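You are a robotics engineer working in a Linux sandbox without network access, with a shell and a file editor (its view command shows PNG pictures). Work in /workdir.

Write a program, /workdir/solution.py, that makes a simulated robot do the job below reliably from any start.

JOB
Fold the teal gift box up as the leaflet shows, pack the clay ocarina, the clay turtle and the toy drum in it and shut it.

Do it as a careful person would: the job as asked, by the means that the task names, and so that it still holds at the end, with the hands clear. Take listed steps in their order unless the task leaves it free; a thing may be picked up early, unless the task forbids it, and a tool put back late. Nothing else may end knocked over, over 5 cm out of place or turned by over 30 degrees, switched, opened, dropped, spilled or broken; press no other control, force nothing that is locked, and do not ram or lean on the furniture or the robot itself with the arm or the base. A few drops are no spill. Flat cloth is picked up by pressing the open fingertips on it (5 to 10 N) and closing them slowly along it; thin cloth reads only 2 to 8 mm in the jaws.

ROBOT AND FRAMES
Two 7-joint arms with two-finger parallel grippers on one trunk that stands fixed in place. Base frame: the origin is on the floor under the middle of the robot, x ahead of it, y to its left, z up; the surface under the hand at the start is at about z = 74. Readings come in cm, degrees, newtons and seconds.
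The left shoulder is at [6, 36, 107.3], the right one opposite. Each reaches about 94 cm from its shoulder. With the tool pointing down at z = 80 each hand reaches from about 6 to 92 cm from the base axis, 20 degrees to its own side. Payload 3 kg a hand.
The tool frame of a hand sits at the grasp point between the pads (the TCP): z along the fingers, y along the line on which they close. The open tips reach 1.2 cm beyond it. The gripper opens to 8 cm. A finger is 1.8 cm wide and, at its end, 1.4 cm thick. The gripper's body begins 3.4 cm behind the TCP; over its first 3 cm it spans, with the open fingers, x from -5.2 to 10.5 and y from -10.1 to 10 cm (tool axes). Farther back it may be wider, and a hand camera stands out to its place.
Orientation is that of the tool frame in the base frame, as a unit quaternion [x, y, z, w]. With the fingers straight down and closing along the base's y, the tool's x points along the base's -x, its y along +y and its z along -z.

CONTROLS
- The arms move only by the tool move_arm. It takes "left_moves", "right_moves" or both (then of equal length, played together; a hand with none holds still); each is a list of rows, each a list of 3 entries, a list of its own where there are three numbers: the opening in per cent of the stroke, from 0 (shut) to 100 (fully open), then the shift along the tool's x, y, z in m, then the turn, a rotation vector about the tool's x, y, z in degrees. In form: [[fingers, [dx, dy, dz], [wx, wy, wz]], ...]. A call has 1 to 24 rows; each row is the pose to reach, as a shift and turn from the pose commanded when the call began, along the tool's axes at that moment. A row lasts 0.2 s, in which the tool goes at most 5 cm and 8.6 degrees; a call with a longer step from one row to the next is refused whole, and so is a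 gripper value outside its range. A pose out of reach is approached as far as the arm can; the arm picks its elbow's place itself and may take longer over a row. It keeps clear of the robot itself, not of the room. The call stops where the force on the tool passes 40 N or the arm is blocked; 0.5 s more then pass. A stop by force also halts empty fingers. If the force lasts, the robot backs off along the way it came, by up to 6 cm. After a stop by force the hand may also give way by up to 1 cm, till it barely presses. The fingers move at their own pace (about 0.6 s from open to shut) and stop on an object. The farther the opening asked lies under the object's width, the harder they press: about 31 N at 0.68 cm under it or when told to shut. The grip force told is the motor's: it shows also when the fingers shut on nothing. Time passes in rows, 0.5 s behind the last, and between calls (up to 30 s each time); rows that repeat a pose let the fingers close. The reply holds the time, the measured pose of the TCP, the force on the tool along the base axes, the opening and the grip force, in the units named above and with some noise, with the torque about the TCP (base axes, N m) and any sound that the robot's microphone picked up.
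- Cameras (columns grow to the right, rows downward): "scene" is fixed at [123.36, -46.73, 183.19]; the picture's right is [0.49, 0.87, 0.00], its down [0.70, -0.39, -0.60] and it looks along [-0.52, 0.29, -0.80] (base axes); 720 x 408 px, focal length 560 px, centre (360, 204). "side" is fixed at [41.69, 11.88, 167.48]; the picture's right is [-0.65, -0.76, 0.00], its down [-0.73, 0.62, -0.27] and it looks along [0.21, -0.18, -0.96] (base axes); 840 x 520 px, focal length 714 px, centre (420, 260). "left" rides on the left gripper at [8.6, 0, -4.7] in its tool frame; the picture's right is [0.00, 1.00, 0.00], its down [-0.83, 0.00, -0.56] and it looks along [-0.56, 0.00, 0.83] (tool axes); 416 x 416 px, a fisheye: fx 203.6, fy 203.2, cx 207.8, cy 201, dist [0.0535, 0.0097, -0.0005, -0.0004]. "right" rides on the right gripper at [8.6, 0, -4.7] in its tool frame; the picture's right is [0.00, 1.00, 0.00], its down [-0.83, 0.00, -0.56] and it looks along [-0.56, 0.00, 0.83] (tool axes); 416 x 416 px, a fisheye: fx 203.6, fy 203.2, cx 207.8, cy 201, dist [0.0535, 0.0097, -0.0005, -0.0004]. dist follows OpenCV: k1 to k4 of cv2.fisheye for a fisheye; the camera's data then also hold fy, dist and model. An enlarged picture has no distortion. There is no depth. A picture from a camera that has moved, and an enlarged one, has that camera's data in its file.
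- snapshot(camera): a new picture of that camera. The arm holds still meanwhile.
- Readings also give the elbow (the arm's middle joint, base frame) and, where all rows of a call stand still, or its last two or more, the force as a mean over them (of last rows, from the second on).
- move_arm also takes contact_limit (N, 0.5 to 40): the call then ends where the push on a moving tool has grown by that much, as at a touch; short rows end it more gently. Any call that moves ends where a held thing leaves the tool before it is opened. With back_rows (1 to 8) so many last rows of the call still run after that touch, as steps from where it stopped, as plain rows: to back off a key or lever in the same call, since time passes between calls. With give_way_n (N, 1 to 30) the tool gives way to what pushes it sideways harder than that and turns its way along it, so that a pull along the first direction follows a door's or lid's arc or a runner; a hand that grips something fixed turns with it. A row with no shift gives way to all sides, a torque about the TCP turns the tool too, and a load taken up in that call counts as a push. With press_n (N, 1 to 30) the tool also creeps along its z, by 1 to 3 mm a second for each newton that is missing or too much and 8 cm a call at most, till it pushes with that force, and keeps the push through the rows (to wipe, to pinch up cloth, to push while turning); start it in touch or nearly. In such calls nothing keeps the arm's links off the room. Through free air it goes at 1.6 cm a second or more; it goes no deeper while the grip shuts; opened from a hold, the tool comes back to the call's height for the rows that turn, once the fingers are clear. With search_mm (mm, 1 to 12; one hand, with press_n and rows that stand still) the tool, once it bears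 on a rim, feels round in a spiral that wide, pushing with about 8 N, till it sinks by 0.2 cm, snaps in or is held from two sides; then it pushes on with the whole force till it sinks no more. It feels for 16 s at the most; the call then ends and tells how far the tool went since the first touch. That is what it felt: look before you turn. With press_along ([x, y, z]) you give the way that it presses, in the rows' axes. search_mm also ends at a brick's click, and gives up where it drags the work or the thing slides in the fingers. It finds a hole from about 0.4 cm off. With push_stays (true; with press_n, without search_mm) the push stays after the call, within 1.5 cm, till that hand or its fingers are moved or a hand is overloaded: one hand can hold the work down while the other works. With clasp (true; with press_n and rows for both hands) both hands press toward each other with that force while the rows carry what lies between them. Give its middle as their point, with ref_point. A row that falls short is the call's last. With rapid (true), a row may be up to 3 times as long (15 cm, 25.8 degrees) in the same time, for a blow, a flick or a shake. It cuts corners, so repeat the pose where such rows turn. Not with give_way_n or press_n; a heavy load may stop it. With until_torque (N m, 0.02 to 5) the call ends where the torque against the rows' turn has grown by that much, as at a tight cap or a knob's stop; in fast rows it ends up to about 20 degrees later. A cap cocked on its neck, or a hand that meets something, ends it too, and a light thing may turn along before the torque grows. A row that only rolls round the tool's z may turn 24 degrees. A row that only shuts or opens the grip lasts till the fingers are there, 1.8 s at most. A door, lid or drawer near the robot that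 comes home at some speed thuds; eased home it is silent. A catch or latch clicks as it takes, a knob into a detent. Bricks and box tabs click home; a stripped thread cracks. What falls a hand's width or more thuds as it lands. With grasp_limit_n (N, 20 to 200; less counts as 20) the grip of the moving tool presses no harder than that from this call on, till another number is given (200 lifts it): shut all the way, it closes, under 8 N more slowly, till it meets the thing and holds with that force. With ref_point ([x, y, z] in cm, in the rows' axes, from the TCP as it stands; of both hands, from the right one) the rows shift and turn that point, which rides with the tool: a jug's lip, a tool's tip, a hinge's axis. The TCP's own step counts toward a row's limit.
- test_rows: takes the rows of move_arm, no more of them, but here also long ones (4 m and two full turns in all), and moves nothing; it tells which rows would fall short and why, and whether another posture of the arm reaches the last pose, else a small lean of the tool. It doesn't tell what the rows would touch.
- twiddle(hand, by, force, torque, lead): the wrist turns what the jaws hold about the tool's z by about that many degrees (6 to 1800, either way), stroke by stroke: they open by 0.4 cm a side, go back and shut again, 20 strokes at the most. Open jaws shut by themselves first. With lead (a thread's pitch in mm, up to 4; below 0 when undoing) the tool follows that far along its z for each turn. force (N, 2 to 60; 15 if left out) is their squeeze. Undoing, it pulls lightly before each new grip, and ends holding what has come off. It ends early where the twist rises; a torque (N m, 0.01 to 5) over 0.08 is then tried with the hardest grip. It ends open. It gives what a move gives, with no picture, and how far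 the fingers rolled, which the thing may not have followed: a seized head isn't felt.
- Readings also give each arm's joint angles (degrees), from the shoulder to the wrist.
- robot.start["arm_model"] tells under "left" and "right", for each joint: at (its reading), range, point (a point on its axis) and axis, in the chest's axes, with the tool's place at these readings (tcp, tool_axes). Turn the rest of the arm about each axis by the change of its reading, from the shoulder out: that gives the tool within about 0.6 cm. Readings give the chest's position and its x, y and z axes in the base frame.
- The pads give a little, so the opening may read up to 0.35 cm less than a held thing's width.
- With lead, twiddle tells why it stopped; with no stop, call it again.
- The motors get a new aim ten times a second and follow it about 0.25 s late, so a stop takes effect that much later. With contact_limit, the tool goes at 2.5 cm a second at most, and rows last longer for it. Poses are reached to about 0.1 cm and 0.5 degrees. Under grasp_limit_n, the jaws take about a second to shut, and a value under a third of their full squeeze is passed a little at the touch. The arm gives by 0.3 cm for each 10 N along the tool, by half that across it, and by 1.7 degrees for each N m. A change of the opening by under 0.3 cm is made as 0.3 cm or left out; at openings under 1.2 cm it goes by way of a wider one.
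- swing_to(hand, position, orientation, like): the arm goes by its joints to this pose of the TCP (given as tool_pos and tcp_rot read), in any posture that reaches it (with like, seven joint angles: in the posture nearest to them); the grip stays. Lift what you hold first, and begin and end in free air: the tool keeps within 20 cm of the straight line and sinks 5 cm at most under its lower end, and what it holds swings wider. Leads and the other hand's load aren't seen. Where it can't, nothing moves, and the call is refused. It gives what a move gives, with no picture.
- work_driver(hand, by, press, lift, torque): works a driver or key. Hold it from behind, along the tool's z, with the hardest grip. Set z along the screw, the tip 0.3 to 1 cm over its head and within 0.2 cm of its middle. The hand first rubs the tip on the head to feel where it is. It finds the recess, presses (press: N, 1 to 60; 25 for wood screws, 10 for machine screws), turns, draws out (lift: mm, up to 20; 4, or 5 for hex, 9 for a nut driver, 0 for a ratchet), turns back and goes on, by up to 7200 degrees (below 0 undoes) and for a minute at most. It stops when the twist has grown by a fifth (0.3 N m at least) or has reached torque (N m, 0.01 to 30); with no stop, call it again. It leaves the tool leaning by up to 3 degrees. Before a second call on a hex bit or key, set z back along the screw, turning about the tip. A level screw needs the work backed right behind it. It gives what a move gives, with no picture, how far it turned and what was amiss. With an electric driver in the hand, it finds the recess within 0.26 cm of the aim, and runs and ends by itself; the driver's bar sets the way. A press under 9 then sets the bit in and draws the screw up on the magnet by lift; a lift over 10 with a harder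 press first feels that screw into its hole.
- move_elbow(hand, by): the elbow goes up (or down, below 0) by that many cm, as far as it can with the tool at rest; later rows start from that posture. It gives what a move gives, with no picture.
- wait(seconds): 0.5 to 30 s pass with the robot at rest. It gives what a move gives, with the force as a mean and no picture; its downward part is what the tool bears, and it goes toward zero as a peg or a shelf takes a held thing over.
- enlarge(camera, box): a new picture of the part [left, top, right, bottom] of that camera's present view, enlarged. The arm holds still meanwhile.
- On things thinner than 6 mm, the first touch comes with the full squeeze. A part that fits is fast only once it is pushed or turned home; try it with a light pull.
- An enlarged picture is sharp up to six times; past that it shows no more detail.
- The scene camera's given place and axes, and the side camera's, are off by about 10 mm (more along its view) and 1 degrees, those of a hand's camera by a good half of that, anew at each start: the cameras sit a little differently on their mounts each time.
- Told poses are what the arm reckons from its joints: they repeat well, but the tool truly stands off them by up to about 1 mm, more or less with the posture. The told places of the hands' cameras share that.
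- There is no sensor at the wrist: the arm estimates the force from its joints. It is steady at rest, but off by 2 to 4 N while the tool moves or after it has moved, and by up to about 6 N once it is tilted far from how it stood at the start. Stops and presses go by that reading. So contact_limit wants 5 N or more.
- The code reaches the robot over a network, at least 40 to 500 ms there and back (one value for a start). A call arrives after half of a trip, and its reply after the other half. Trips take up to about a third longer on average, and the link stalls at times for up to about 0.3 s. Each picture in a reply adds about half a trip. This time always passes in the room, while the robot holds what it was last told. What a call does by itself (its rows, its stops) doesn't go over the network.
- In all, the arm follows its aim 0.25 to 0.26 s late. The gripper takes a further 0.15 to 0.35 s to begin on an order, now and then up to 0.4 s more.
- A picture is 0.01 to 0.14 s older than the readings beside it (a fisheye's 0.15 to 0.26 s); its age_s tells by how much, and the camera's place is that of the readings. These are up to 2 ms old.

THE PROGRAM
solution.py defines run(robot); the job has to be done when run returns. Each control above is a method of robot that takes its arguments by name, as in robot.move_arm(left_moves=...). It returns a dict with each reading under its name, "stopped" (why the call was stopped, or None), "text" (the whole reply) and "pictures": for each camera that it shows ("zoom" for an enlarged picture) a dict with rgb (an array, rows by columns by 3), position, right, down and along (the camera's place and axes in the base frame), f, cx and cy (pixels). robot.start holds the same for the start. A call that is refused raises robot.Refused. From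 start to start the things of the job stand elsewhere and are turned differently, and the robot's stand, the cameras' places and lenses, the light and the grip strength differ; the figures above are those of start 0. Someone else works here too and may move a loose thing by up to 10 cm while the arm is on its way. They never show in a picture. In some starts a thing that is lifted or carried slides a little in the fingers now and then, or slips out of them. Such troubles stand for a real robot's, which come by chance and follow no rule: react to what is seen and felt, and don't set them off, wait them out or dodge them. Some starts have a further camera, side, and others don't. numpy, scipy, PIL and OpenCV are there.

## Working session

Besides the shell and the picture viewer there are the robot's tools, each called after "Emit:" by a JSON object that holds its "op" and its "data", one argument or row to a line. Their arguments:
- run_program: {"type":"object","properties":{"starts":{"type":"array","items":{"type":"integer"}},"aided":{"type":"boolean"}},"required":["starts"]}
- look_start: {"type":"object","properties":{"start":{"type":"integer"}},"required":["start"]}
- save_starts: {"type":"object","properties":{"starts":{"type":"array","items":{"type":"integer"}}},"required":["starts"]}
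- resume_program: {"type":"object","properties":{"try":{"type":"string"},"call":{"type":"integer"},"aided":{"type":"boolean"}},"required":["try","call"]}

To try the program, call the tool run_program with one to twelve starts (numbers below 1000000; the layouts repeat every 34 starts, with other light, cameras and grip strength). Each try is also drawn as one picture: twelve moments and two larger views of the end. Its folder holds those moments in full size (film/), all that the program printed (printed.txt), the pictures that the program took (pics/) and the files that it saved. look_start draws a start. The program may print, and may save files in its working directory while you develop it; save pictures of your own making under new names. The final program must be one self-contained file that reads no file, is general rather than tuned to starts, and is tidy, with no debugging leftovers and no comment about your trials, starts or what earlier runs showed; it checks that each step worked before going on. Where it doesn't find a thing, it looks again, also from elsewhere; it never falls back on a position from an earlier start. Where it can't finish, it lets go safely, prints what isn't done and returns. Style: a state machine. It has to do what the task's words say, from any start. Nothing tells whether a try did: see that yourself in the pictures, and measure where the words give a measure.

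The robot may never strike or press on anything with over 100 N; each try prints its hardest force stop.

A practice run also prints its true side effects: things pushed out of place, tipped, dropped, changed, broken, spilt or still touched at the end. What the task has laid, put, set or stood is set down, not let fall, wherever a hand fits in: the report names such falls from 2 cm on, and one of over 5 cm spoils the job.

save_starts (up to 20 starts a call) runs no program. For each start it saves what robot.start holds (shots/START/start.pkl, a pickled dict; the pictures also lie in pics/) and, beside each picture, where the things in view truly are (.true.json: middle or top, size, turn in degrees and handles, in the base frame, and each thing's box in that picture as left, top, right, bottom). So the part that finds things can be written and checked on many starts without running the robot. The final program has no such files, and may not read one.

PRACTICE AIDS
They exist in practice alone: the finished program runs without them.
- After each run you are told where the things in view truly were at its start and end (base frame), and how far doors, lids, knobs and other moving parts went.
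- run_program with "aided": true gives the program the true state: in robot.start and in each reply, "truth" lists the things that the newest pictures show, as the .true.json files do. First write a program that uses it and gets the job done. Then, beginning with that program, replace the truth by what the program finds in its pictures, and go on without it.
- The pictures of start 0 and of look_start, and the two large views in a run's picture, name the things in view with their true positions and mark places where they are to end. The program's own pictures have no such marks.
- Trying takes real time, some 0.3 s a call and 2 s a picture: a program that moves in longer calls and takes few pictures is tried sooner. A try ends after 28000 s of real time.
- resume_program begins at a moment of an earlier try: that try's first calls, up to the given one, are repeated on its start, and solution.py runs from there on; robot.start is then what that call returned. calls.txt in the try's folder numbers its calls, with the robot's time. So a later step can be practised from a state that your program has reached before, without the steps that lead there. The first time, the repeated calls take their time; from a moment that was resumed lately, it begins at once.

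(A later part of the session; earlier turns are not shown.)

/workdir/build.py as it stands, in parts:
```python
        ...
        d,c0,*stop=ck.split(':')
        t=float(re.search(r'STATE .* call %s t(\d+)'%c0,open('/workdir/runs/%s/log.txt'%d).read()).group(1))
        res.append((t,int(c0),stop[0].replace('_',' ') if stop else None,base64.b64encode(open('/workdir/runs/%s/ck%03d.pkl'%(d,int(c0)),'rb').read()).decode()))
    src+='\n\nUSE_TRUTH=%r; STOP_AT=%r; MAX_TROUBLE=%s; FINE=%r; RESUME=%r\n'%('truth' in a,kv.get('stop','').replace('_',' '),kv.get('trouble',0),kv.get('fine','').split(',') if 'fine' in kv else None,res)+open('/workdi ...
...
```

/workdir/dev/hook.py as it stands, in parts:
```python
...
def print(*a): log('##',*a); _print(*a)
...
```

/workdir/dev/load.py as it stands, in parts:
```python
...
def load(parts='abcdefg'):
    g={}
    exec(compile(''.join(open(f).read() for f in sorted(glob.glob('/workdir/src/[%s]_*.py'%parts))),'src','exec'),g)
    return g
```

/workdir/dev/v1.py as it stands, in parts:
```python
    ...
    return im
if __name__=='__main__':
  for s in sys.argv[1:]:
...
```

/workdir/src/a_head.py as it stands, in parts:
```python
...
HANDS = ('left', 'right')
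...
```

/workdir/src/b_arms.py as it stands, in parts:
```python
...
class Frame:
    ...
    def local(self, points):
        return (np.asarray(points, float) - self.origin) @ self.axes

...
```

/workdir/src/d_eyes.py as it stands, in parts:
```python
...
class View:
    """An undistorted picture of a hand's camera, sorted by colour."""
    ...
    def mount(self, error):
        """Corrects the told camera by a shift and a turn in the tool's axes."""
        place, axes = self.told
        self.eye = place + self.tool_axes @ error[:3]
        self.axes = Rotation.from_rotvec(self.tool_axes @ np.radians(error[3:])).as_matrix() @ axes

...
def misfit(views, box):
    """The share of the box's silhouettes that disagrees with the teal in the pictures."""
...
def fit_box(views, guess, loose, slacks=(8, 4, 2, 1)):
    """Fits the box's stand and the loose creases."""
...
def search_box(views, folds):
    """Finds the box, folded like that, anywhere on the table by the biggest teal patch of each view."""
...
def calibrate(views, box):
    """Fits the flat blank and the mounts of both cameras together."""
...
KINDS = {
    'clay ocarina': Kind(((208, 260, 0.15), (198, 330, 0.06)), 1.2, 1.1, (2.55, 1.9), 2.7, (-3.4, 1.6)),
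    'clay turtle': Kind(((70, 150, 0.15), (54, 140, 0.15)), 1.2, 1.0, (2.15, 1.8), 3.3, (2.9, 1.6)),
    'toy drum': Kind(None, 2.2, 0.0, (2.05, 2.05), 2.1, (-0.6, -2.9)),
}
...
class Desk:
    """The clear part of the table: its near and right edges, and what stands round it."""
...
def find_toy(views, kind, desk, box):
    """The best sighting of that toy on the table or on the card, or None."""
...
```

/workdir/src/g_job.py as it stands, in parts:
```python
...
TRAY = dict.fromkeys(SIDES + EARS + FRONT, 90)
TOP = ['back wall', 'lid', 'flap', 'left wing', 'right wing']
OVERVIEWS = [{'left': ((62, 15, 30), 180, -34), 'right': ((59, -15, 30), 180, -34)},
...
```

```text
truly, parts that move: teal gift box left side turns from 90 (shut) to 0 (open) degrees: -0 at the start, -0 to 153.1 on the way, 91.1 at the end; teal gift box left front ear turns from 90 (shut) to 0 (open) degrees: -0 at the start, -49.8 to 162.1 on the way, 89.6 at the end; teal gift box left back ear turns from 90 (shut) to 0 (open) degrees: 0 at the start, -49.8 to 166.2 on the way, 89.5 at the end; teal gift box front wall turns from 90 (shut) to 0 (open) degrees: -0 at the start, -0 to 90.1 on the way, 89.4 at the end; teal gift box wall top turns from 90 (shut) to 0 (open) degrees: -0 at the start, -0 to 97.7 on the way, 86.8 at the end; teal gift box back wall turns from 90 (shut) to 0 (open) degrees: -0 at the start, -0.6 to 90.5 on the way, 87.7 at the end; teal gift box inner wall turns from 90 (shut) to 0 (open) degrees: -0 at the start, -2 to 110.4 on the way, 92.4 at the end; teal gift box left lid wing turns from 90 (shut) to 0 (open) degrees: 0 at the start, 0 to 171 on the way, 93.8 at the end
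The box is folded, packed and shut.

start 112: the program ran to its end; ended at 913 s after 420 calls; force stops 0; side effects: none; picture: runs/085_start112/film.png
truly, at the start (base frame, cm): teal gift box middle [70.1, -15.7, 74.1], turned 73.0 degrees; clay ocarina middle [77.9, 4.3, 75.1], turned 116.0 degrees; teal gift box inside top [69.9, -15.7, 74.3], turned 73.0 degrees; clay turtle middle [65.3, 6.4, 75.1], turned 52.0 degrees; toy drum middle [57.5, 5.8, 75.1], turned -80.0 degrees; teal gift box left back ear middle [57.8, -22.6, 74.1], turned to 0.0 degrees (shut 90.0, open 0.0); leaflet middle [59.5, 23.5, 87.3], turned -2.0 degrees; teal gift box left side middle [67.0, -25.5, 74.1], turned to -0.0 degrees (shut 90.0, open 0.0); teal gift box back wall middle [60.8, -12.8, 74.1], turned to -0.0 degrees (shut 90.0, open 0.0); teal gift box left lid wing middle [49.0, -18.7, 74.1], turned to 0.0 degrees (shut 90.0, open 0.0); teal gift box left front ear middle [76.3, -28.4, 74.1], turned to -0.0 degrees (shut 90.0, open 0.0); teal gift box lid middle [52.0, -10.1, 74.1], turned to 0.0 degrees (shut 90.0, open 0.0); teal gift box front wall middle [79.3, -18.6, 74.1], turned to -0.0 degrees (shut 90.0, open 0.0); teal gift box wall top middle [82.1, -19.5, 74.1], turned to -0.0 degrees (shut 90.0, open 0.0); teal gift box right back ear middle [63.9, -3.1, 74.1], turned to 0.0 degrees (shut 90.0, open 0.0); teal gift box right side middle [73.1, -6.0, 74.1], turned to -0.0 degrees (shut 90.0, open 0.0)
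truly, at the end (base frame, cm): teal gift box middle [58.0, -5.5, 74.1], turned 89.0 degrees; clay ocarina middle [56.6, -8.8, 75.4], turned -125.0 degrees; teal gift box inside top [57.9, -5.5, 74.3], turned 89.0 degrees; clay turtle middle [56.6, -3.4, 75.4], turned -95.0 degrees; toy drum middle [61.5, -5.1, 75.4], turned -27.0 degrees; teal gift box wall top middle [64.9, -5.6, 79.3], turned to 83.1 degrees (shut 90.0, open 0.0); teal gift box front wall middle [65.2, -5.6, 76.7], turned to 89.5 degrees (shut 90.0, open 0.0); teal gift box back wall middle [50.8, -5.4, 76.7], turned to 87.7 degrees (shut 90.0, open 0.0); teal gift box inner wall middle [64.5, -5.6, 76.8], turned to 96.0 degrees (shut 90.0, open 0.0); teal gift box left front ear middle [64.8, -10.3, 76.7], turned to 89.6 degrees (shut 90.0, open 0.0); teal gift box lid flap middle [64.0, -5.6, 76.5], turned to 84.6 degrees (shut 90.0, open 0.0); teal gift box left back ear middle [51.1, -10.2, 76.7], turned to 89.5 degrees (shut 90.0, open 0.0); teal gift box right front ear middle [64.9, -0.9, 76.7], turned to 89.6 degrees (shut 90.0, open 0.0); teal gift box lid middle [57.3, -5.5, 78.9], turned to 95.1 degrees (shut 90.0, open 0.0); teal gift box right back ear middle [51.3, -0.6, 76.7], turned to 89.5 degrees (shut 90.0, open 0.0); teal gift box left lid wing middle [57.4, -12.6, 77.0], turned to 93.4 degrees (shut 90.0, open 0.0)
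truly, parts that move: teal gift box left back ear turns from 90 (shut) to 0 (open) degrees: 0 at the start, -53 to 167.1 on the way, 89.5 at the end; teal gift box left side turns from 90 (shut) to 0 (open) degrees: -0 at the start, -0 to 154.1 on the way, 90.3 at the end; teal gift box back wall turns from 90 (shut) to 0 (open) degrees: -0 at the start, -0.2 to 90.5 on the way, 87.7 at the end; teal gift box left lid wing turns from 90 (shut) to 0 (open) degrees: 0 at the start, 0 to 172 on the way, 93.4 at the end; teal gift box left front ear turns from 90 (shut) to 0 (open) degrees: -0 at the start, -53 to 163.9 on the way, 89.6 at the end; teal gift box lid turns from 90 (shut) to 0 (open) degrees: 0 at the start, -0.6 to 95.1 on the way, 95.1 at the end; teal gift box front wall turns from 90 (shut) to 0 (open) degrees: -0 at the start, -0 to 90.2 on the way, 89.5 at the end; teal gift box wall top turns from 90 (shut) to 0 (open) degrees: -0 at the start, -0 to 98 on the way, 83.1 at the end
The box is folded, packed and shut.
```

View /workdir/runs/085_start122/film.png

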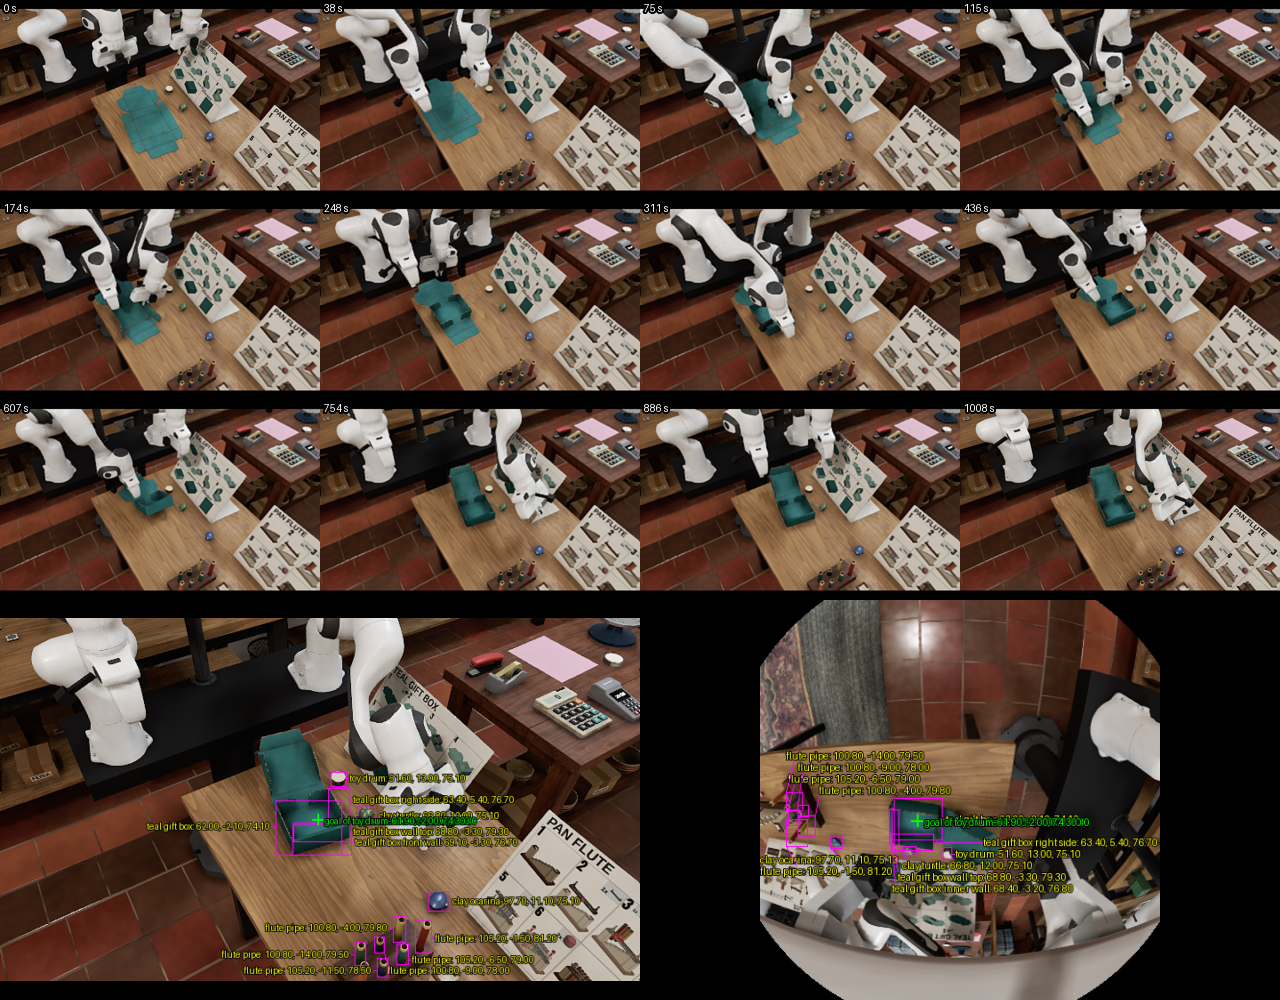

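View /workdir/runs/085_start124/film.png

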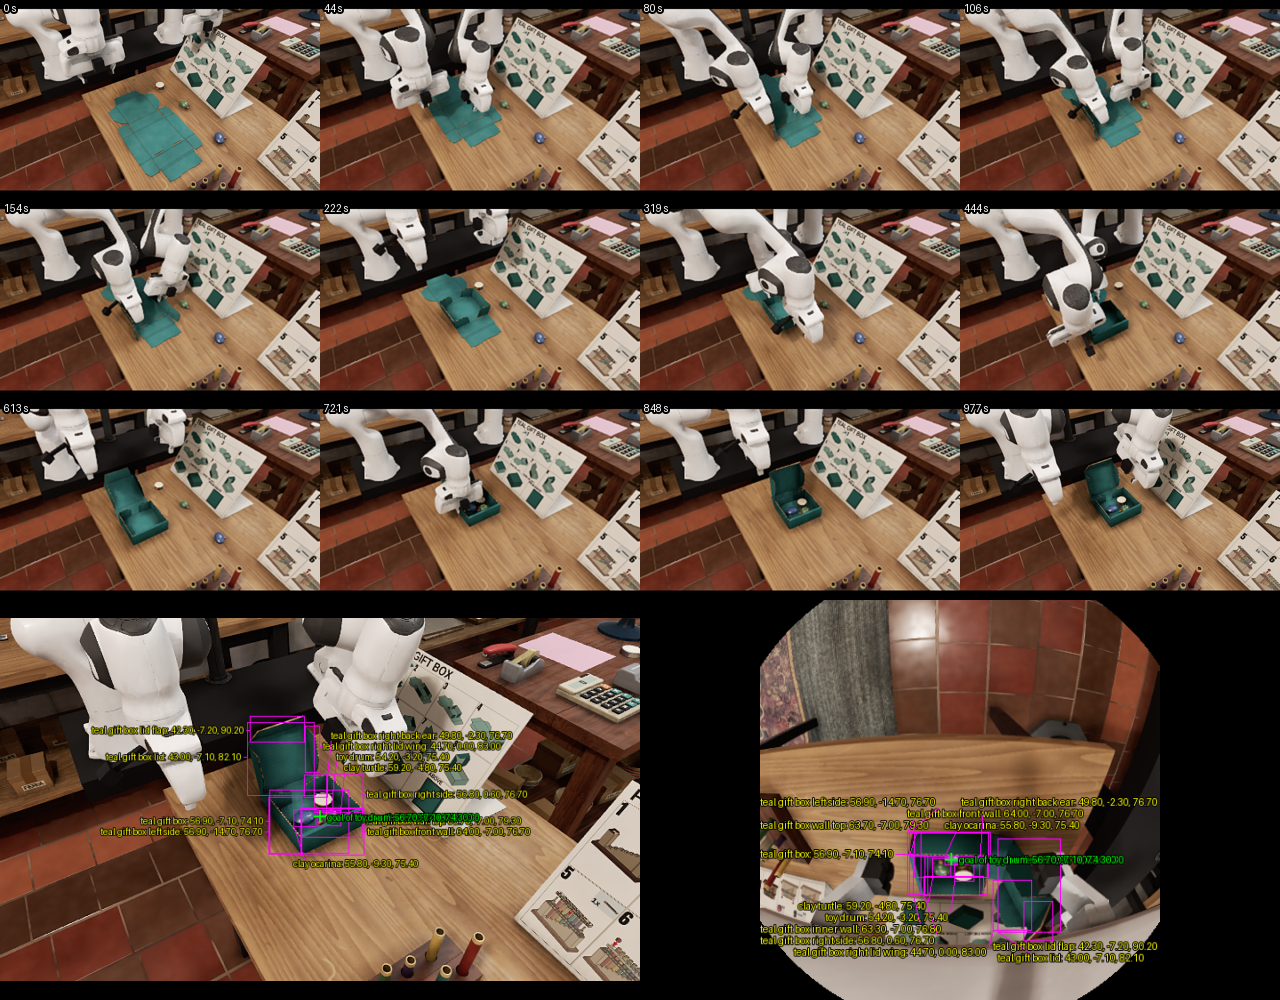

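```bash
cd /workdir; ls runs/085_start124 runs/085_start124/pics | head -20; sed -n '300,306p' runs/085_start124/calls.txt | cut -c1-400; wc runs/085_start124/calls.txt
```

```text
runs/085_start124:
calls.txt
film
film.png
pics
printed.txt
solution.py

runs/085_start124/pics:
000_left.json
000_left.png
000_right.json
000_right.png
000_scene.json
000_scene.png
000_side.json
000_side.png
004_zoom.json
004_zoom.png
005_zoom.json
300 647.3 s move_arm
301 648.3 s move_arm
302 650.4 s move_arm
303 651.8 s swing_to
304 651.9 s enlarge
305 652.1 s enlarge
306 654.0 s move_arm
 472 1888 9698 runs/085_start124/calls.txt
```

```bash
cd /workdir; for s in 124 122 121 134; do echo == $s; grep enlarge runs/085_start$s/calls.txt | awk '{printf "%s(%d) ", $1, $2}' | sed -E 's/([0-9]+)\(([0-9]+)\) ([0-9]+)\(\2\)/\3(\2)w/g' | tr ' ' '\n' | tail -42 | tr '\n' ' '; echo; done; cat src/c_box.py | head -60
```

```text
== 124
46(85) 47(86) 70(134) 71(135) 89(178)w 106(221) 107(222) 126(266) 127(267) 141(302)w 162(353) 163(354) 173(374)w 202(430) 203(431) 224(486)w 253(551) 254(552) 287(620)w 292(629) 304(651) 305(652) 310(660) 322(681)w 327(687) 339(706)w 348(727)w 360(756) 372(783) 373(784) 389(813) 390(814) 405(843)w 413(864) 414(865) 425(890) 431(896)w 442(921) 447(926) 448(927) 457(947)w 468(971) 
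== 122
160(377) 172(403) 173(404) 183(429)w 210(487) 211(488) 232(547)w 254(592) 255(593) 286(665)w 317(732)w 322(741) 332(758)w 337(767) 343(776) 344(777) 349(786) 356(795)w 361(804) 367(813) 368(814) 373(823) 380(833) 381(834) 392(852)w 401(869) 402(870) 412(888) 413(889) 424(907)w 429(917) 436(929) 437(930) 442(939) 449(949) 450(950) 455(959) 462(969) 463(970) 468(979) 476(990)w 481(1000) 
== 121
5(4)w 8(10) 9(11) 12(15)w 22(36)w 44(85)w 69(137)w 87(181)w 105(226)w 125(269)w 139(304)w 159(353)w 167(372) 168(373) 194(426) 195(427) 215(483) 216(484) 247(551)w 277(614)w 282(621) 295(644)w 300(651) 312(671)w 317(678) 329(701)w 337(721) 338(722) 350(750) 363(785) 364(786) 
== 134
7(11) 8(12) 11(18) 12(19) 21(41) 22(42) 46(100)w 69(157) 70(158) 88(209)w 106(260)w 125(308) 126(309) 139(348) 140(349) 160(402)w 172(430) 173(431) 181(455) 182(456) 210(519)w 226(562) 227(563) 247(623)w 276(696) 277(697) 307(771) 308(772) 313(783) 325(812) 326(813) 331(823) 343(851) 344(852) 349(863) 361(889) 362(890) 370(911) 371(912) 383(945) 396(979) 397(980) 
# ---------------------------------------------------------------- the card

SKIN = 0.15             # half the card's thickness
SIDE_AT, END_AT = 7.65, 7.16    # creases round the base, from its middle
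WALL = 5.11             # height of the walls
INNER_EDGE = 17.72      # free edge of the inner wall in the flat blank
LID = 13.3
FLAP_AT, FLAP = 25.57, 4.3
WING_AT, WING = 7.19, 4.28

Panel = namedtuple('Panel', 'parent way at outline')


def whole(*half):
    """An outline that is symmetric about the box's middle line."""
    return [*half, *[(-u, y) for u, y in reversed(half)]]


def cut_blank():
    """The panels of the flat blank. Each hangs on its parent by a crease at that distance that way."""
    panels = {
        'base': Panel(None, 0, 0, whole((SIDE_AT, -END_AT), (SIDE_AT, END_AT))),
        'front wall': Panel('base', 270, END_AT, whole((7.8, -END_AT), (7.8, -12.27))),
        'wall top': Panel('front wall', 270, 12.27, whole((7.35, -12.27), (7.35, -12.95))),
        'inner wall': Panel('wall top', 270, 12.95, whole((7.35, -12.95), (7.02, -INNER_EDGE), (6.05, -INNER_EDGE),
                                                          (5.65, -18.02), (2.7, -18.02), (2.35, -INNER_EDGE))),
        'back wall': Panel('base', 90, END_AT, whole((7.8, END_AT), (7.8, 12.27))),
        'lid': Panel('back wall', 90, 12.27, whole((WING_AT, 12.27), (WING_AT, FLAP_AT))),
        'flap': Panel('lid', 90, FLAP_AT, whole((6.72, FLAP_AT), (5.52, 29.89))),
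    }
    wing = vec((WING_AT, 13), (8.3, 13.25), (9.45, 14.3), (10.6, 15.9), (11.47, 17.65), (11.47, 23.15), (WING_AT, 25))
    side = vec((SIDE_AT, -6.82), (12.75, -6.82), (12.75, 6.82), (SIDE_AT, 6.82))
    ear = vec((7.95, 6.82), (12.55, 6.82), (12.55, 10.7), (11.6, 12.65), (7.95, 12.7))
    for hand, s in SIDE.items():
        panels[hand + ' wing'] = Panel('lid', 90 - 90 * s, WING_AT, wing * (s, 1))
        panels[hand + ' side'] = Panel('base', 90 - 90 * s, SIDE_AT, side * (s, 1))
        panels[hand + ' back ear'] = Panel(hand + ' side', 90, 6.82, ear * (s, 1))
        panels[hand + ' front ear'] = Panel(hand + ' side', 270, 6.82, ear * (s, -1))
    return panels


PANELS = cut_blank()
CREASES = [name for name in PANELS if name != 'base']


def rim(outline, spacing):
    """Points along an outline, and the outward direction at each."""
    corners = vec(*outline)
    sense = np.sign(cv2.contourArea(corners.astype(np.float32), True))
    points, outward = [], []
    for a, b in zip(corners, np.roll(corners, -1, 0)):
        length = np.linalg.norm(b - a)
        count = int(np.ceil(length / spacing))
        points += [a + (b - a) * (k + 0.5) / count for k in range(count)]
        outward += [vec(b[1] - a[1], a[0] - b[0]) * sense / length] * count
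    return vec(*points), vec(*outward)


RIMS = {name: rim(panel.outline, 0.6) for name, panel in PANELS.items()}
```

```bash
cd /workdir; cat src/d_eyes.py; cat runs/085_start124/pics/004_zoom.json
```

```text
# ---------------------------------------------------------------- pictures

def disc(radius):
    return cv2.getStructuringElement(cv2.MORPH_ELLIPSE, (2 * radius + 1,) * 2)


def morph(mask, operation, radius):
    return cv2.morphologyEx(mask.astype(np.uint8), operation, disc(radius)) > 0


def sample(image, pixels):
    return map_coordinates(image, pixels[:, ::-1].T, order=1, mode='nearest')


class View:
    """An undistorted picture of a hand's camera, sorted by colour."""

    def __init__(self, hand, picture, tool_axes):
        self.hand, self.tool_axes = hand, tool_axes
        self.told = vec(*picture['position']), np.c_[picture['right'], picture['down'], picture['along']]
        self.f, self.centre = picture['f'], vec(picture['cx'], picture['cy']) - 0.5
        self.rgb = cv2.GaussianBlur(picture['rgb'].astype(np.float32), (0, 0), 0.7)
        self.hue, self.saturation, self.value = cv2.split(cv2.cvtColor(self.rgb / 255, cv2.COLOR_RGB2HSV))
        red, green, blue = cv2.split(self.rgb)
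        tint = (green + blue) / 2 - red - 0.04 * green
        foreign = morph((self.saturation < 0.2) | (self.hue < 150) & (self.hue > 70) | (self.hue > 208)
                        & (self.hue < 260), cv2.MORPH_OPEN, 2)
        self.unknown = morph(foreign, cv2.MORPH_DILATE, 2)
        self.teal = morph((tint > 0) & ~foreign, cv2.MORPH_OPEN, 1)
        fine = (cv2.resize(tint, None, fx=3, fy=3) > 0).astype(np.uint8)
        fine &= cv2.resize(morph(self.teal, cv2.MORPH_DILATE, 1).astype(np.uint8), None, fx=3, fy=3)
        outside, inside = (cv2.distanceTransform(mask, cv2.DIST_L2, 5) for mask in (1 - fine, fine))
        self.gap = (outside - inside + fine - 0.5)[1::3, 1::3] / 3
        self.mount(np.zeros(6))

    def mount(self, error):
        """Corrects the told camera by a shift and a turn in the tool's axes."""
        place, axes = self.told
        self.eye = place + self.tool_axes @ error[:3]
        self.axes = Rotation.from_rotvec(self.tool_axes @ np.radians(error[3:])).as_matrix() @ axes

    def project(self, points):
        seen = (points - self.eye) @ self.axes
        return self.centre + self.f * seen[..., :2] / np.maximum(seen[..., 2:], 1)

    def floor(self, pixels, z):
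        """Where the rays through these pixels meet the level z."""
        rays = np.c_[(pixels - self.centre) / self.f, np.ones(len(pixels))] @ self.axes.T
        return self.eye + rays * (z - self.eye[2]) / np.minimum(rays[:, 2:], -0.05)

    def shows(self, pixels):
        return np.all((pixels > 2) & (pixels < vec(*self.hue.shape[::-1]) - 3), axis=-1)

    def silhouette(self, box):
        mask = np.zeros(self.hue.shape, np.uint8)
        for name, panel in PANELS.items():
            corners = self.project(box.face(name, panel.outline, self.eye))
            cv2.fillPoly(mask, [np.round(corners * 16).astype(np.int32)], 1, shift=4)
        return morph(mask, cv2.MORPH_CLOSE, 1)

    def skyline(self, box):
        """For each panel, the points of its rim that lie on the outline of the whole box."""
        filled = self.silhouette(box).astype(np.float32)
        depth = cv2.distanceTransform(filled.astype(np.uint8), cv2.DIST_L2, 3)
        picks = {}
        for name, (points, outward) in RIMS.items():
            pixels = self.project(box.face(name, points, self.eye))
            beyond = self.project(box.face(name, points + 0.5 * outward, self.eye))
            keep = (sample(depth, pixels) < 1.6) & (sample(depth, beyond) < sample(depth, pixels) + 0.2)
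            picks[name] = points[keep & self.shows(pixels) & (sample(self.unknown.astype(np.float32), pixels) < 0.5)]
        return picks

    def gaps(self, box, picks):
        """How many pixels each of those points lies off the teal outline."""
        return sample(self.gap, self.project(np.vstack([box.face(n, p, self.eye) for n, p in picks.items()])))


def misfit(views, box):
    """The share of the box's silhouettes that disagrees with the teal in the pictures."""
    wrong = area = 0
    for view in views:
        drawn = view.silhouette(box)
        _, labels = cv2.connectedComponents(view.teal.astype(np.uint8))
        teal = np.isin(labels, labels[drawn & view.teal])
        teal = morph(teal, cv2.MORPH_CLOSE, 2)
        wrong += np.sum((drawn & ~binary_fill_holes(teal) | teal & ~drawn) & ~view.unknown)
        area += np.sum(drawn & ~view.unknown)
    return wrong / max(area, 1)


def fit(views, build, start, spread, slacks):
    """Adjusts the numbers from which build makes the box till its outline lies on the teal one."""
    numbers = start
    for slack in slacks:
        box = build(numbers)
        picks = [view.skyline(box) for view in views]

        def residuals(values):
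            trial = build(values)
            gaps = np.concatenate([view.gaps(trial, pick) for view, pick in zip(views, picks)]) / slack
            return np.r_[np.sign(gaps) * np.sqrt(np.log1p(gaps ** 2)), (values - start) / spread]

        for _ in range(3):
            now = residuals(numbers)
            slopes = np.array([residuals(numbers + nudge) - now for nudge in np.diag(spread) / 100]).T * 100
            step = np.linalg.lstsq(slopes, -now, rcond=None)[0] * spread
            numbers = min((numbers + share * step for share in (0.0, 0.3, 1.0, 2.0)),
                          key=lambda values: np.sum(residuals(values) ** 2))
    return numbers


def fit_box(views, guess, loose, slacks=(8, 4, 2, 1)):
    """Fits the box's stand and the loose creases."""
    def build(values):
        return Box(*values[:3], {**guess.folds, **dict(zip(loose, values[3:]))})

    start = np.r_[guess.stand, [guess.folds[name] for name in loose]]
    return build(fit(views, build, start, np.r_[4, 4, 10, [20] * len(loose)], slacks))


def search_box(views, folds):
    """Finds the box, folded like that, anywhere on the table by the biggest teal patch of each view."""
    found = []
    flat = np.vstack([Box(0, 0, 90, folds).face(name, RIMS[name][0]) for name in PANELS])[:, :2]
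    behind = -(flat[:, 0].min() + flat[:, 0].max()) / 2
    for view in views:
        count, labels, stats, _ = cv2.connectedComponentsWithStats(view.teal.astype(np.uint8))
        if count < 2:
            continue
        pixels = np.argwhere(labels == 1 + np.argmax(stats[1:, cv2.CC_STAT_AREA]))[:, ::-1]
        (x, y), size, angle = cv2.minAreaRect(view.floor(pixels, TABLE + 1)[:, :2].astype(np.float32))
        for way in (angle + 90 * (size[0] < size[1]) + turn for turn in (0, 180)):
            found.append(fit_box(views, Box(*(vec(x, y) - behind * unit(way)), way - 90, folds), [], (16, 8, 4)))
    return found


def calibrate(views, box):
    """Fits the flat blank and the mounts of both cameras together."""
    def build(values):
        for view in views:
            view.mount(values[3:].reshape(2, 6)[HANDS.index(view.hand)])
        return Box(*values[:3], box.folds)

    spread = np.r_[4, 4, 10, np.tile([0.5, 0.5, 0.5, 0.6, 0.6, 0.6], 2)]
    numbers = fit(views, build, np.r_[box.stand, np.zeros(12)], spread, (6, 3, 1.5, 1, 1))
    return build(numbers), dict(zip(HANDS, numbers[3:].reshape(2, 6)))


# ---------------------------------------------------------------- toys and table

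Kind = namedtuple('Kind', 'hues level bulge sizes radius slot')
Toy = namedtuple('Toy', 'place heading')
KINDS = {
    'clay ocarina': Kind(((208, 260, 0.15), (198, 330, 0.06)), 1.2, 1.1, (2.55, 1.9), 2.7, (-3.4, 1.6)),
    'clay turtle': Kind(((70, 150, 0.15), (54, 140, 0.15)), 1.2, 1.0, (2.15, 1.8), 3.3, (2.9, 1.6)),
    'toy drum': Kind(None, 2.2, 0.0, (2.05, 2.05), 2.1, (-0.6, -2.9)),
}


def toy_masks(view, kind):
    """The pixels of that toy's colour, by more than one measure, since the light tints it. The drum's head is white."""
    def coloured(low, high, least):
        return (view.hue > low) & (view.hue < high) & (view.saturation > least) & (view.value > 0.2 * usual)

    usual = np.median(view.value[view.saturation > 0.35])
    if kind.hues:
        return [coloured(*hues) for hues in kind.hues]
    clay = np.any([coloured(*other.hues[0]) for other in KINDS.values() if other.hues], axis=0)
    return [(view.saturation < pale) & (view.value > 0.75 * usual) & ~clay for pale in (0.31, 0.2)]


def patches(mask):
    """The outlines of the mask's solid patches."""
    mask = morph(binary_fill_holes(morph(morph(mask, cv2.MORPH_OPEN, 1), cv2.MORPH_CLOSE, 2)), cv2.MORPH_OPEN, 3)
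    return cv2.findContours(mask.astype(np.uint8), cv2.RETR_EXTERNAL, cv2.CHAIN_APPROX_NONE)[0]


def whiteness(view, outline):
    """How many times whiter a patch is than what lies round it."""
    middle, white = outline.mean(axis=0), view.rgb.min(axis=2)
    inside, outside = (np.percentile(sample(white, middle + scale * (outline - middle)), 70) for scale in (0.6, 1.5))
    return inside / max(outside, 1)


def sightings(view, kind, floor):
    """The patches that look like that toy standing on this floor, each with how far off its size is."""
    for contour in [contour for mask in toy_masks(view, kind) for contour in patches(mask)]:
        hull = cv2.convexHull(contour)
        pixels = hull[:, 0].astype(float)
        if not view.shows(pixels).all() or cv2.contourArea(contour) < 0.8 * cv2.contourArea(hull):
            continue
        m = cv2.moments(view.floor(pixels, floor + kind.level)[:, :2].astype(np.float32))
        if m['m00'] < 4:
            continue
        place = vec(m['m10'] / m['m00'], m['m01'] / m['m00'], floor)
        slant = (place - view.eye)[:2] / (view.eye[2] - floor - kind.level) * kind.bulge
        squares, ways = np.linalg.eigh(4 * vec((m['mu20'], m['mu11']), (m['mu11'], m['mu02'])) / m['m00']
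                                       - np.outer(slant, slant))
        off = np.abs(np.sqrt(np.abs(squares[::-1])) - kind.sizes).max()
        if off < 0.6 and (kind.hues or whiteness(view, contour[:, 0].astype(float)) > 1.4):
            yield off + np.linalg.norm(place - view.eye) / 100, Toy(place, np.degrees(np.arctan2(*ways[::-1, 1])))


class Desk:
    """The clear part of the table: its near and right edges, and what stands round it."""

    CELL = 0.5
    GRID = np.dstack(np.meshgrid(np.arange(10, 110, CELL), np.arange(-55, 55, CELL), [TABLE], indexing='ij'))

    def __init__(self, views, box):
        shape = self.GRID.shape[:2]
        clear, votes = np.zeros(shape, bool), np.zeros(shape)
        for view in views:
            drawn = view.silhouette(box)
            round_it = morph(drawn, cv2.MORPH_DILATE, 14) & ~drawn & (view.saturation > 0.3)
            like = ((np.abs(view.hue - np.median(view.hue[round_it])) < 6)
                    & (view.saturation > 0.6 * np.median(view.saturation[round_it])))
            pixels = view.project(self.GRID.reshape(-1, 3))
            wood, card, shown = ((view.shows(pixels) & (sample(mask.astype(np.float32), pixels) > 0.5)).reshape(shape)
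                                 for mask in (morph(like, cv2.MORPH_OPEN, 3), drawn, ~drawn & ~view.unknown))
            clear |= wood | card
            votes += 2 * wood - 1.0 * shown
        row, column = self.cell(box.origin)
        first_row = np.argmin(np.cumsum(votes[:row, column:column + 40].sum(axis=1))) + 1
        first_column = np.argmin(np.cumsum(votes[first_row:row + 30, :column].sum(axis=0))) + 1
        self.near, self.right = self.GRID[first_row, first_column, :2]
        clear[:first_row] = clear[:, :first_column] = False
        _, labels = cv2.connectedComponents(morph(morph(clear, cv2.MORPH_CLOSE, 1), cv2.MORPH_OPEN, 2).astype(np.uint8))
        self.clear = morph(labels == labels[row, column], cv2.MORPH_CLOSE, 8)
        border = morph(self.clear, cv2.MORPH_DILATE, 1) & ~self.clear
        border[:first_row + 6] = border[:, :first_column + 6] = False
        feet = self.GRID[border][::3]
        self.obstacles = np.vstack([feet + vec(0, LEAFLET_LEAN * z, z) for z in (1, 5, 9, 13, 17)])

    def cell(self, place):
        index = np.round((place[:2] - self.GRID[0, 0, :2]) / self.CELL).astype(int)
        return tuple(np.clip(index, 0, vec(*self.GRID.shape[:2]).astype(int) - 1))

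    def holds(self, place):
        return self.clear[self.cell(place)]


def find_toy(views, kind, desk, box):
    """The best sighting of that toy on the table or on the card, or None."""
    seen = [found for view in views for found in sightings(view, kind, TABLE) if desk.holds(found[1].place)]
    if not seen:
        return None
    toy = min(seen, key=lambda found: found[0])[1]
    if np.all(np.abs(box.local(toy.place)[:2]) < (SIDE_AT, END_AT)):
        seen = [found for view in views for found in sightings(view, kind, TABLE + 2 * SKIN)
                if np.linalg.norm(found[1].place - toy.place) < 2]
    return min(seen, key=lambda found: found[0])[1] if seen else toy


{"position": [58.35, 14.96, 113.74], "right": [0.0013, 1.0, 0.0013], "down": [1.0, -0.0013, 0.0028], "along": [0.0028, 0.0013, -1.0], "f": 183.3, "cx": 207.4, "cy": 207.8, "age_s": 0.196}
```

```bash
cd /workdir; cat > dev/adopt.py <<'E'
"""adopt.py RUN CALL STATE [k=v..] : makes a checkpoint for a run of the final build from its pictures"""
from v1 import *
import json,glob,os,re
from PIL import Image
raw=pickle.load(open(sorted(glob.glob('/workdir/runs/079_start55/look*.pkl'))[0],'rb'))['views'][0]
REL=np.c_[raw['picture']['right'],raw['picture']['down'],raw['picture']['along']].T@raw['axes']
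def views(run,call,mounts=None):
    out=[]
    for h,n in zip(HANDS,(call-1,call)):
        p=json.load(open('/workdir/runs/%s/pics/%03d_zoom.json'%(run,n))); p['rgb']=np.array(Image.open('/workdir/runs/%s/pics/%03d_zoom.png'%(run,n)).convert('RGB'))
        v=View(h,p,np.c_[p['right'],p['down'],p['along']]@REL); out.append(v)
        if mounts: v.mount(mounts[h])
    return out
def pairs(run):
    c=[l.split() for l in open('/workdir/runs/%s/calls.txt'%run)]; e=[int(l[0]) for l in c if l[-1]=='enlarge']
    return [n for n in e if n-1 in e],{int(l[0]):float(l[1]) for l in c}
def survey(run):
    P,_=pairs(run); V=sum((views(run,n) for n in P[:3]),[])
    box,mounts=calibrate(V,min(search_box(V[:2],{}),key=lambda b:misfit(V[:2],b))); desk=Desk(V,box)
    return box,mounts,desk,{n:find_toy(V,k,desk,box) for n,k in KINDS.items()}
if __name__=='__main__':
    run,call,state=sys.argv[1],int(sys.argv[2]),sys.argv[3].replace('_',' ')
    box,mounts,desk,toys=survey(run); V=views(run,call,mounts)
    folds={**TRAY,'back wall':25,'flap':48,'left wing':93,'right wing':93}
    for a in sys.argv[4:]: k,v=a.split('='); folds[k.replace('_',' ')]=float(v)
    b=min((fit_box(V,x,TOP) for x in search_box(V,folds)),key=lambda b:misfit(V,b))
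    toys.update({n:t for n,k in KINDS.items() for t in [find_toy(V,k,desk,b)] if t})
    print(b.stand,'%.3f'%misfit(V,b),{k:round(b.folds[k]) for k in TOP},{n:b.local(t.place)[:2] for n,t in toys.items()})
    pickle.dump(dict(state=state,mounts=mounts,loose=TOP,stand=b.stand,folds=b.folds,toys={n:tuple(t) for n,t in toys.items()},desk=desk.__dict__,clicks=1),open('/workdir/runs/%s/ck%03d.pkl'%(run,call),'wb'))
    open('/workdir/runs/%s/log.txt'%run,'a').write('STATE %s call %d t%.0f\n'%(state,call,pairs(run)[1][call]))
E
cd dev; python3 adopt.py 085_start124 348 shut; python3 adopt.py 085_start124 339 shut;  python3 adopt.py 085_start124 373 shut back_wall=65 lid=22; python3 adopt.py 085_start124 390 shut back_wall=40 lid=30;  python3 adopt.py 085_start124 414 shut back_wall=20 lid=50
python3 adopt.py 085_start121 216 wings left_wing=0 right_wing=0;  python3 adopt.py 085_start121 247 wings right_wing=0
python3 adopt.py 085_start122 211 wings left_wing=0 right_wing=0; python3 adopt.py 085_start122 332 pack; python3 adopt.py 085_start134 210 back_wall left_wing=0 right_wing=0 back_wall=0; python3 adopt.py 085_start134 182 back_wall left_wing=0 right_wing=0 back_wall=0 flap=0
```

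```text
Traceback (most recent call last):
  File "/workdir/dev/adopt.py", line 23, in <module>
    box,mounts,desk,toys=survey(run); V=views(run,call,mounts)
                         ~~~~~~^^^^^
  File "/workdir/dev/adopt.py", line 18, in survey
    P,_=pairs(run); V=sum((views(run,n) for n in P[:3]),[])
                      ~~~^^^^^^^^^^^^^^^^^^^^^^^^^^^^^^^^^^
  File "/workdir/dev/adopt.py", line 18, in <genexpr>
    P,_=pairs(run); V=sum((views(run,n) for n in P[:3]),[])
                           ~~~~~^^^^^^^
  File "/workdir/dev/adopt.py", line 10, in views
    p=json.load(open('/workdir/runs/%s/pics/%03d_zoom.json'%(run,n))); p['rgb']=np.array(Image.open('/workdir/runs/%s/pics/%03d_zoom.png'%(run,n)).convert('RGB'))
                ~~~~^^^^^^^^^^^^^^^^^^^^^^^^^^^^^^^^^^^^^^^^^^^^^^^^
FileNotFoundError: [Errno 2] No such file or directory: '/workdir/runs/085_start124/pics/007_zoom.json'
Traceback (most recent call last):
  File "/workdir/dev/adopt.py", line 23, in <module>
    box,mounts,desk,toys=survey(run); V=views(run,call,mounts)
                         ~~~~~~^^^^^
  File "/workdir/dev/adopt.py", line 18, in survey
    P,_=pairs(run); V=sum((views(run,n) for n in P[:3]),[])
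                      ~~~^^^^^^^^^^^^^^^^^^^^^^^^^^^^^^^^^^
  File "/workdir/dev/adopt.py", line 18, in <genexpr>
    P,_=pairs(run); V=sum((views(run,n) for n in P[:3]),[])
                           ~~~~~^^^^^^^
  File "/workdir/dev/adopt.py", line 10, in views
    p=json.load(open('/workdir/runs/%s/pics/%03d_zoom.json'%(run,n))); p['rgb']=np.array(Image.open('/workdir/runs/%s/pics/%03d_zoom.png'%(run,n)).convert('RGB'))
                ~~~~^^^^^^^^^^^^^^^^^^^^^^^^^^^^^^^^^^^^^^^^^^^^^^^^
FileNotFoundError: [Errno 2] No such file or directory: '/workdir/runs/085_start124/pics/007_zoom.json'
Traceback (most recent call last):
  File "/workdir/dev/adopt.py", line 23, in <module>
    box,mounts,desk,toys=survey(run); V=views(run,call,mounts)
                         ~~~~~~^^^^^
  File "/workdir/dev/adopt.py", line 18, in survey
    P,_=pairs(run); V=sum((views(run,n) for n in P[:3]),[])
                      ~~~^^^^^^^^^^^^^^^^^^^^^^^^^^^^^^^^^^
  File "/workdir/dev/adopt.py", line 18, in <genexpr>
    P,_=pairs(run); V=sum((views(run,n) for n in P[:3]),[])
                           ~~~~~^^^^^^^
  File "/workdir/dev/adopt.py", line 10, in views
    p=json.load(open('/workdir/runs/%s/pics/%03d_zoom.json'%(run,n))); p['rgb']=np.array(Image.open('/workdir/runs/%s/pics/%03d_zoom.png'%(run,n)).convert('RGB'))
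                ~~~~^^^^^^^^^^^^^^^^^^^^^^^^^^^^^^^^^^^^^^^^^^^^^^^^
FileNotFoundError: [Errno 2] No such file or directory: '/workdir/runs/085_start124/pics/007_zoom.json'
Traceback (most recent call last):
  File "/workdir/dev/adopt.py", line 23, in <module>
    box,mounts,desk,toys=survey(run); V=views(run,call,mounts)
                         ~~~~~~^^^^^
  File "/workdir/dev/adopt.py", line 18, in survey
    P,_=pairs(run); V=sum((views(run,n) for n in P[:3]),[])
                      ~~~^^^^^^^^^^^^^^^^^^^^^^^^^^^^^^^^^^
  File "/workdir/dev/adopt.py", line 18, in <genexpr>
    P,_=pairs(run); V=sum((views(run,n) for n in P[:3]),[])
                           ~~~~~^^^^^^^
  File "/workdir/dev/adopt.py", line 10, in views
    p=json.load(open('/workdir/runs/%s/pics/%03d_zoom.json'%(run,n))); p['rgb']=np.array(Image.open('/workdir/runs/%s/pics/%03d_zoom.png'%(run,n)).convert('RGB'))
                ~~~~^^^^^^^^^^^^^^^^^^^^^^^^^^^^^^^^^^^^^^^^^^^^^^^^
FileNotFoundError: [Errno 2] No such file or directory: '/workdir/runs/085_start124/pics/007_zoom.json'
Traceback (most recent call last):
  File "/workdir/dev/adopt.py", line 23, in <module>
    box,mounts,desk,toys=survey(run); V=views(run,call,mounts)
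                         ~~~~~~^^^^^
  File "/workdir/dev/adopt.py", line 18, in survey
    P,_=pairs(run); V=sum((views(run,n) for n in P[:3]),[])
                      ~~~^^^^^^^^^^^^^^^^^^^^^^^^^^^^^^^^^^
  File "/workdir/dev/adopt.py", line 18, in <genexpr>
    P,_=pairs(run); V=sum((views(run,n) for n in P[:3]),[])
                           ~~~~~^^^^^^^
  File "/workdir/dev/adopt.py", line 10, in views
    p=json.load(open('/workdir/runs/%s/pics/%03d_zoom.json'%(run,n))); p['rgb']=np.array(Image.open('/workdir/runs/%s/pics/%03d_zoom.png'%(run,n)).convert('RGB'))
                ~~~~^^^^^^^^^^^^^^^^^^^^^^^^^^^^^^^^^^^^^^^^^^^^^^^^
FileNotFoundError: [Errno 2] No such file or directory: '/workdir/runs/085_start124/pics/007_zoom.json'
Traceback (most recent call last):
  File "/workdir/dev/adopt.py", line 23, in <module>
    box,mounts,desk,toys=survey(run); V=views(run,call,mounts)
                         ~~~~~~^^^^^
  File "/workdir/dev/adopt.py", line 18, in survey
    P,_=pairs(run); V=sum((views(run,n) for n in P[:3]),[])
                      ~~~^^^^^^^^^^^^^^^^^^^^^^^^^^^^^^^^^^
  File "/workdir/dev/adopt.py", line 18, in <genexpr>
    P,_=pairs(run); V=sum((views(run,n) for n in P[:3]),[])
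                           ~~~~~^^^^^^^
  File "/workdir/dev/adopt.py", line 10, in views
    p=json.load(open('/workdir/runs/%s/pics/%03d_zoom.json'%(run,n))); p['rgb']=np.array(Image.open('/workdir/runs/%s/pics/%03d_zoom.png'%(run,n)).convert('RGB'))
                ~~~~^^^^^^^^^^^^^^^^^^^^^^^^^^^^^^^^^^^^^^^^^^^^^^^^
FileNotFoundError: [Errno 2] No such file or directory: '/workdir/runs/085_start121/pics/008_zoom.json'
Traceback (most recent call last):
  File "/workdir/dev/adopt.py", line 23, in <module>
    box,mounts,desk,toys=survey(run); V=views(run,call,mounts)
                         ~~~~~~^^^^^
  File "/workdir/dev/adopt.py", line 18, in survey
    P,_=pairs(run); V=sum((views(run,n) for n in P[:3]),[])
                      ~~~^^^^^^^^^^^^^^^^^^^^^^^^^^^^^^^^^^
  File "/workdir/dev/adopt.py", line 18, in <genexpr>
    P,_=pairs(run); V=sum((views(run,n) for n in P[:3]),[])
                           ~~~~~^^^^^^^
  File "/workdir/dev/adopt.py", line 10, in views
    p=json.load(open('/workdir/runs/%s/pics/%03d_zoom.json'%(run,n))); p['rgb']=np.array(Image.open('/workdir/runs/%s/pics/%03d_zoom.png'%(run,n)).convert('RGB'))
                ~~~~^^^^^^^^^^^^^^^^^^^^^^^^^^^^^^^^^^^^^^^^^^^^^^^^
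FileNotFoundError: [Errno 2] No such file or directory: '/workdir/runs/085_start121/pics/008_zoom.json'
Traceback (most recent call last):
  File "/workdir/dev/adopt.py", line 23, in <module>
    box,mounts,desk,toys=survey(run); V=views(run,call,mounts)
                         ~~~~~~^^^^^
  File "/workdir/dev/adopt.py", line 18, in survey
    P,_=pairs(run); V=sum((views(run,n) for n in P[:3]),[])
                      ~~~^^^^^^^^^^^^^^^^^^^^^^^^^^^^^^^^^^
  File "/workdir/dev/adopt.py", line 18, in <genexpr>
    P,_=pairs(run); V=sum((views(run,n) for n in P[:3]),[])
                           ~~~~~^^^^^^^
  File "/workdir/dev/adopt.py", line 10, in views
    p=json.load(open('/workdir/runs/%s/pics/%03d_zoom.json'%(run,n))); p['rgb']=np.array(Image.open('/workdir/runs/%s/pics/%03d_zoom.png'%(run,n)).convert('RGB'))
                ~~~~^^^^^^^^^^^^^^^^^^^^^^^^^^^^^^^^^^^^^^^^^^^^^^^^
FileNotFoundError: [Errno 2] No such file or directory: '/workdir/runs/085_start122/pics/005_zoom.json'
Traceback (most recent call last):
  File "/workdir/dev/adopt.py", line 23, in <module>
    box,mounts,desk,toys=survey(run); V=views(run,call,mounts)
                         ~~~~~~^^^^^
  File "/workdir/dev/adopt.py", line 18, in survey
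    P,_=pairs(run); V=sum((views(run,n) for n in P[:3]),[])
                      ~~~^^^^^^^^^^^^^^^^^^^^^^^^^^^^^^^^^^
  File "/workdir/dev/adopt.py", line 18, in <genexpr>
    P,_=pairs(run); V=sum((views(run,n) for n in P[:3]),[])
                           ~~~~~^^^^^^^
  File "/workdir/dev/adopt.py", line 10, in views
    p=json.load(open('/workdir/runs/%s/pics/%03d_zoom.json'%(run,n))); p['rgb']=np.array(Image.open('/workdir/runs/%s/pics/%03d_zoom.png'%(run,n)).convert('RGB'))
                ~~~~^^^^^^^^^^^^^^^^^^^^^^^^^^^^^^^^^^^^^^^^^^^^^^^^
FileNotFoundError: [Errno 2] No such file or directory: '/workdir/runs/085_start122/pics/005_zoom.json'
Traceback (most recent call last):
  File "/workdir/dev/adopt.py", line 23, in <module>
    box,mounts,desk,toys=survey(run); V=views(run,call,mounts)
                         ~~~~~~^^^^^
  File "/workdir/dev/adopt.py", line 18, in survey
    P,_=pairs(run); V=sum((views(run,n) for n in P[:3]),[])
                      ~~~^^^^^^^^^^^^^^^^^^^^^^^^^^^^^^^^^^
  File "/workdir/dev/adopt.py", line 18, in <genexpr>
    P,_=pairs(run); V=sum((views(run,n) for n in P[:3]),[])
                           ~~~~~^^^^^^^
  File "/workdir/dev/adopt.py", line 10, in views
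    p=json.load(open('/workdir/runs/%s/pics/%03d_zoom.json'%(run,n))); p['rgb']=np.array(Image.open('/workdir/runs/%s/pics/%03d_zoom.png'%(run,n)).convert('RGB'))
                ~~~~^^^^^^^^^^^^^^^^^^^^^^^^^^^^^^^^^^^^^^^^^^^^^^^^
FileNotFoundError: [Errno 2] No such file or directory: '/workdir/runs/085_start134/pics/004_zoom.json'
Traceback (most recent call last):
  File "/workdir/dev/adopt.py", line 23, in <module>
    box,mounts,desk,toys=survey(run); V=views(run,call,mounts)
                         ~~~~~~^^^^^
  File "/workdir/dev/adopt.py", line 18, in survey
    P,_=pairs(run); V=sum((views(run,n) for n in P[:3]),[])
                      ~~~^^^^^^^^^^^^^^^^^^^^^^^^^^^^^^^^^^
  File "/workdir/dev/adopt.py", line 18, in <genexpr>
    P,_=pairs(run); V=sum((views(run,n) for n in P[:3]),[])
                           ~~~~~^^^^^^^
  File "/workdir/dev/adopt.py", line 10, in views
    p=json.load(open('/workdir/runs/%s/pics/%03d_zoom.json'%(run,n))); p['rgb']=np.array(Image.open('/workdir/runs/%s/pics/%03d_zoom.png'%(run,n)).convert('RGB'))
                ~~~~^^^^^^^^^^^^^^^^^^^^^^^^^^^^^^^^^^^^^^^^^^^^^^^^
FileNotFoundError: [Errno 2] No such file or directory: '/workdir/runs/085_start134/pics/004_zoom.json'
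```

```bash
cd /workdir; ls runs/085_start124/pics/*zoom.png | xargs -n1 basename | cut -c1-3 | tr '\n' ' '; echo; grep enlarge runs/085_start124/calls.txt | cut -d' ' -f1 | tr '\n' ' '
```

```text
004 005 008 009 014 015 027 028 059 060 089 090 112 113 134 135 157 158 173 174 197 198 208 209 241 242 264 265 297 298 332 333 338 351 352 357 369 370 375 386 387 396 397 409 422 423 440 441 455 456 465 466 477 483 484 495 500 501 510 511 522 
4 5 7 8 12 13 22 23 46 47 70 71 88 89 106 107 126 127 140 141 162 163 172 173 202 203 223 224 253 254 286 287 292 304 305 310 321 322 327 338 339 347 348 360 372 373 389 390 404 405 413 414 425 430 431 442 447 448 456 457 468 
```

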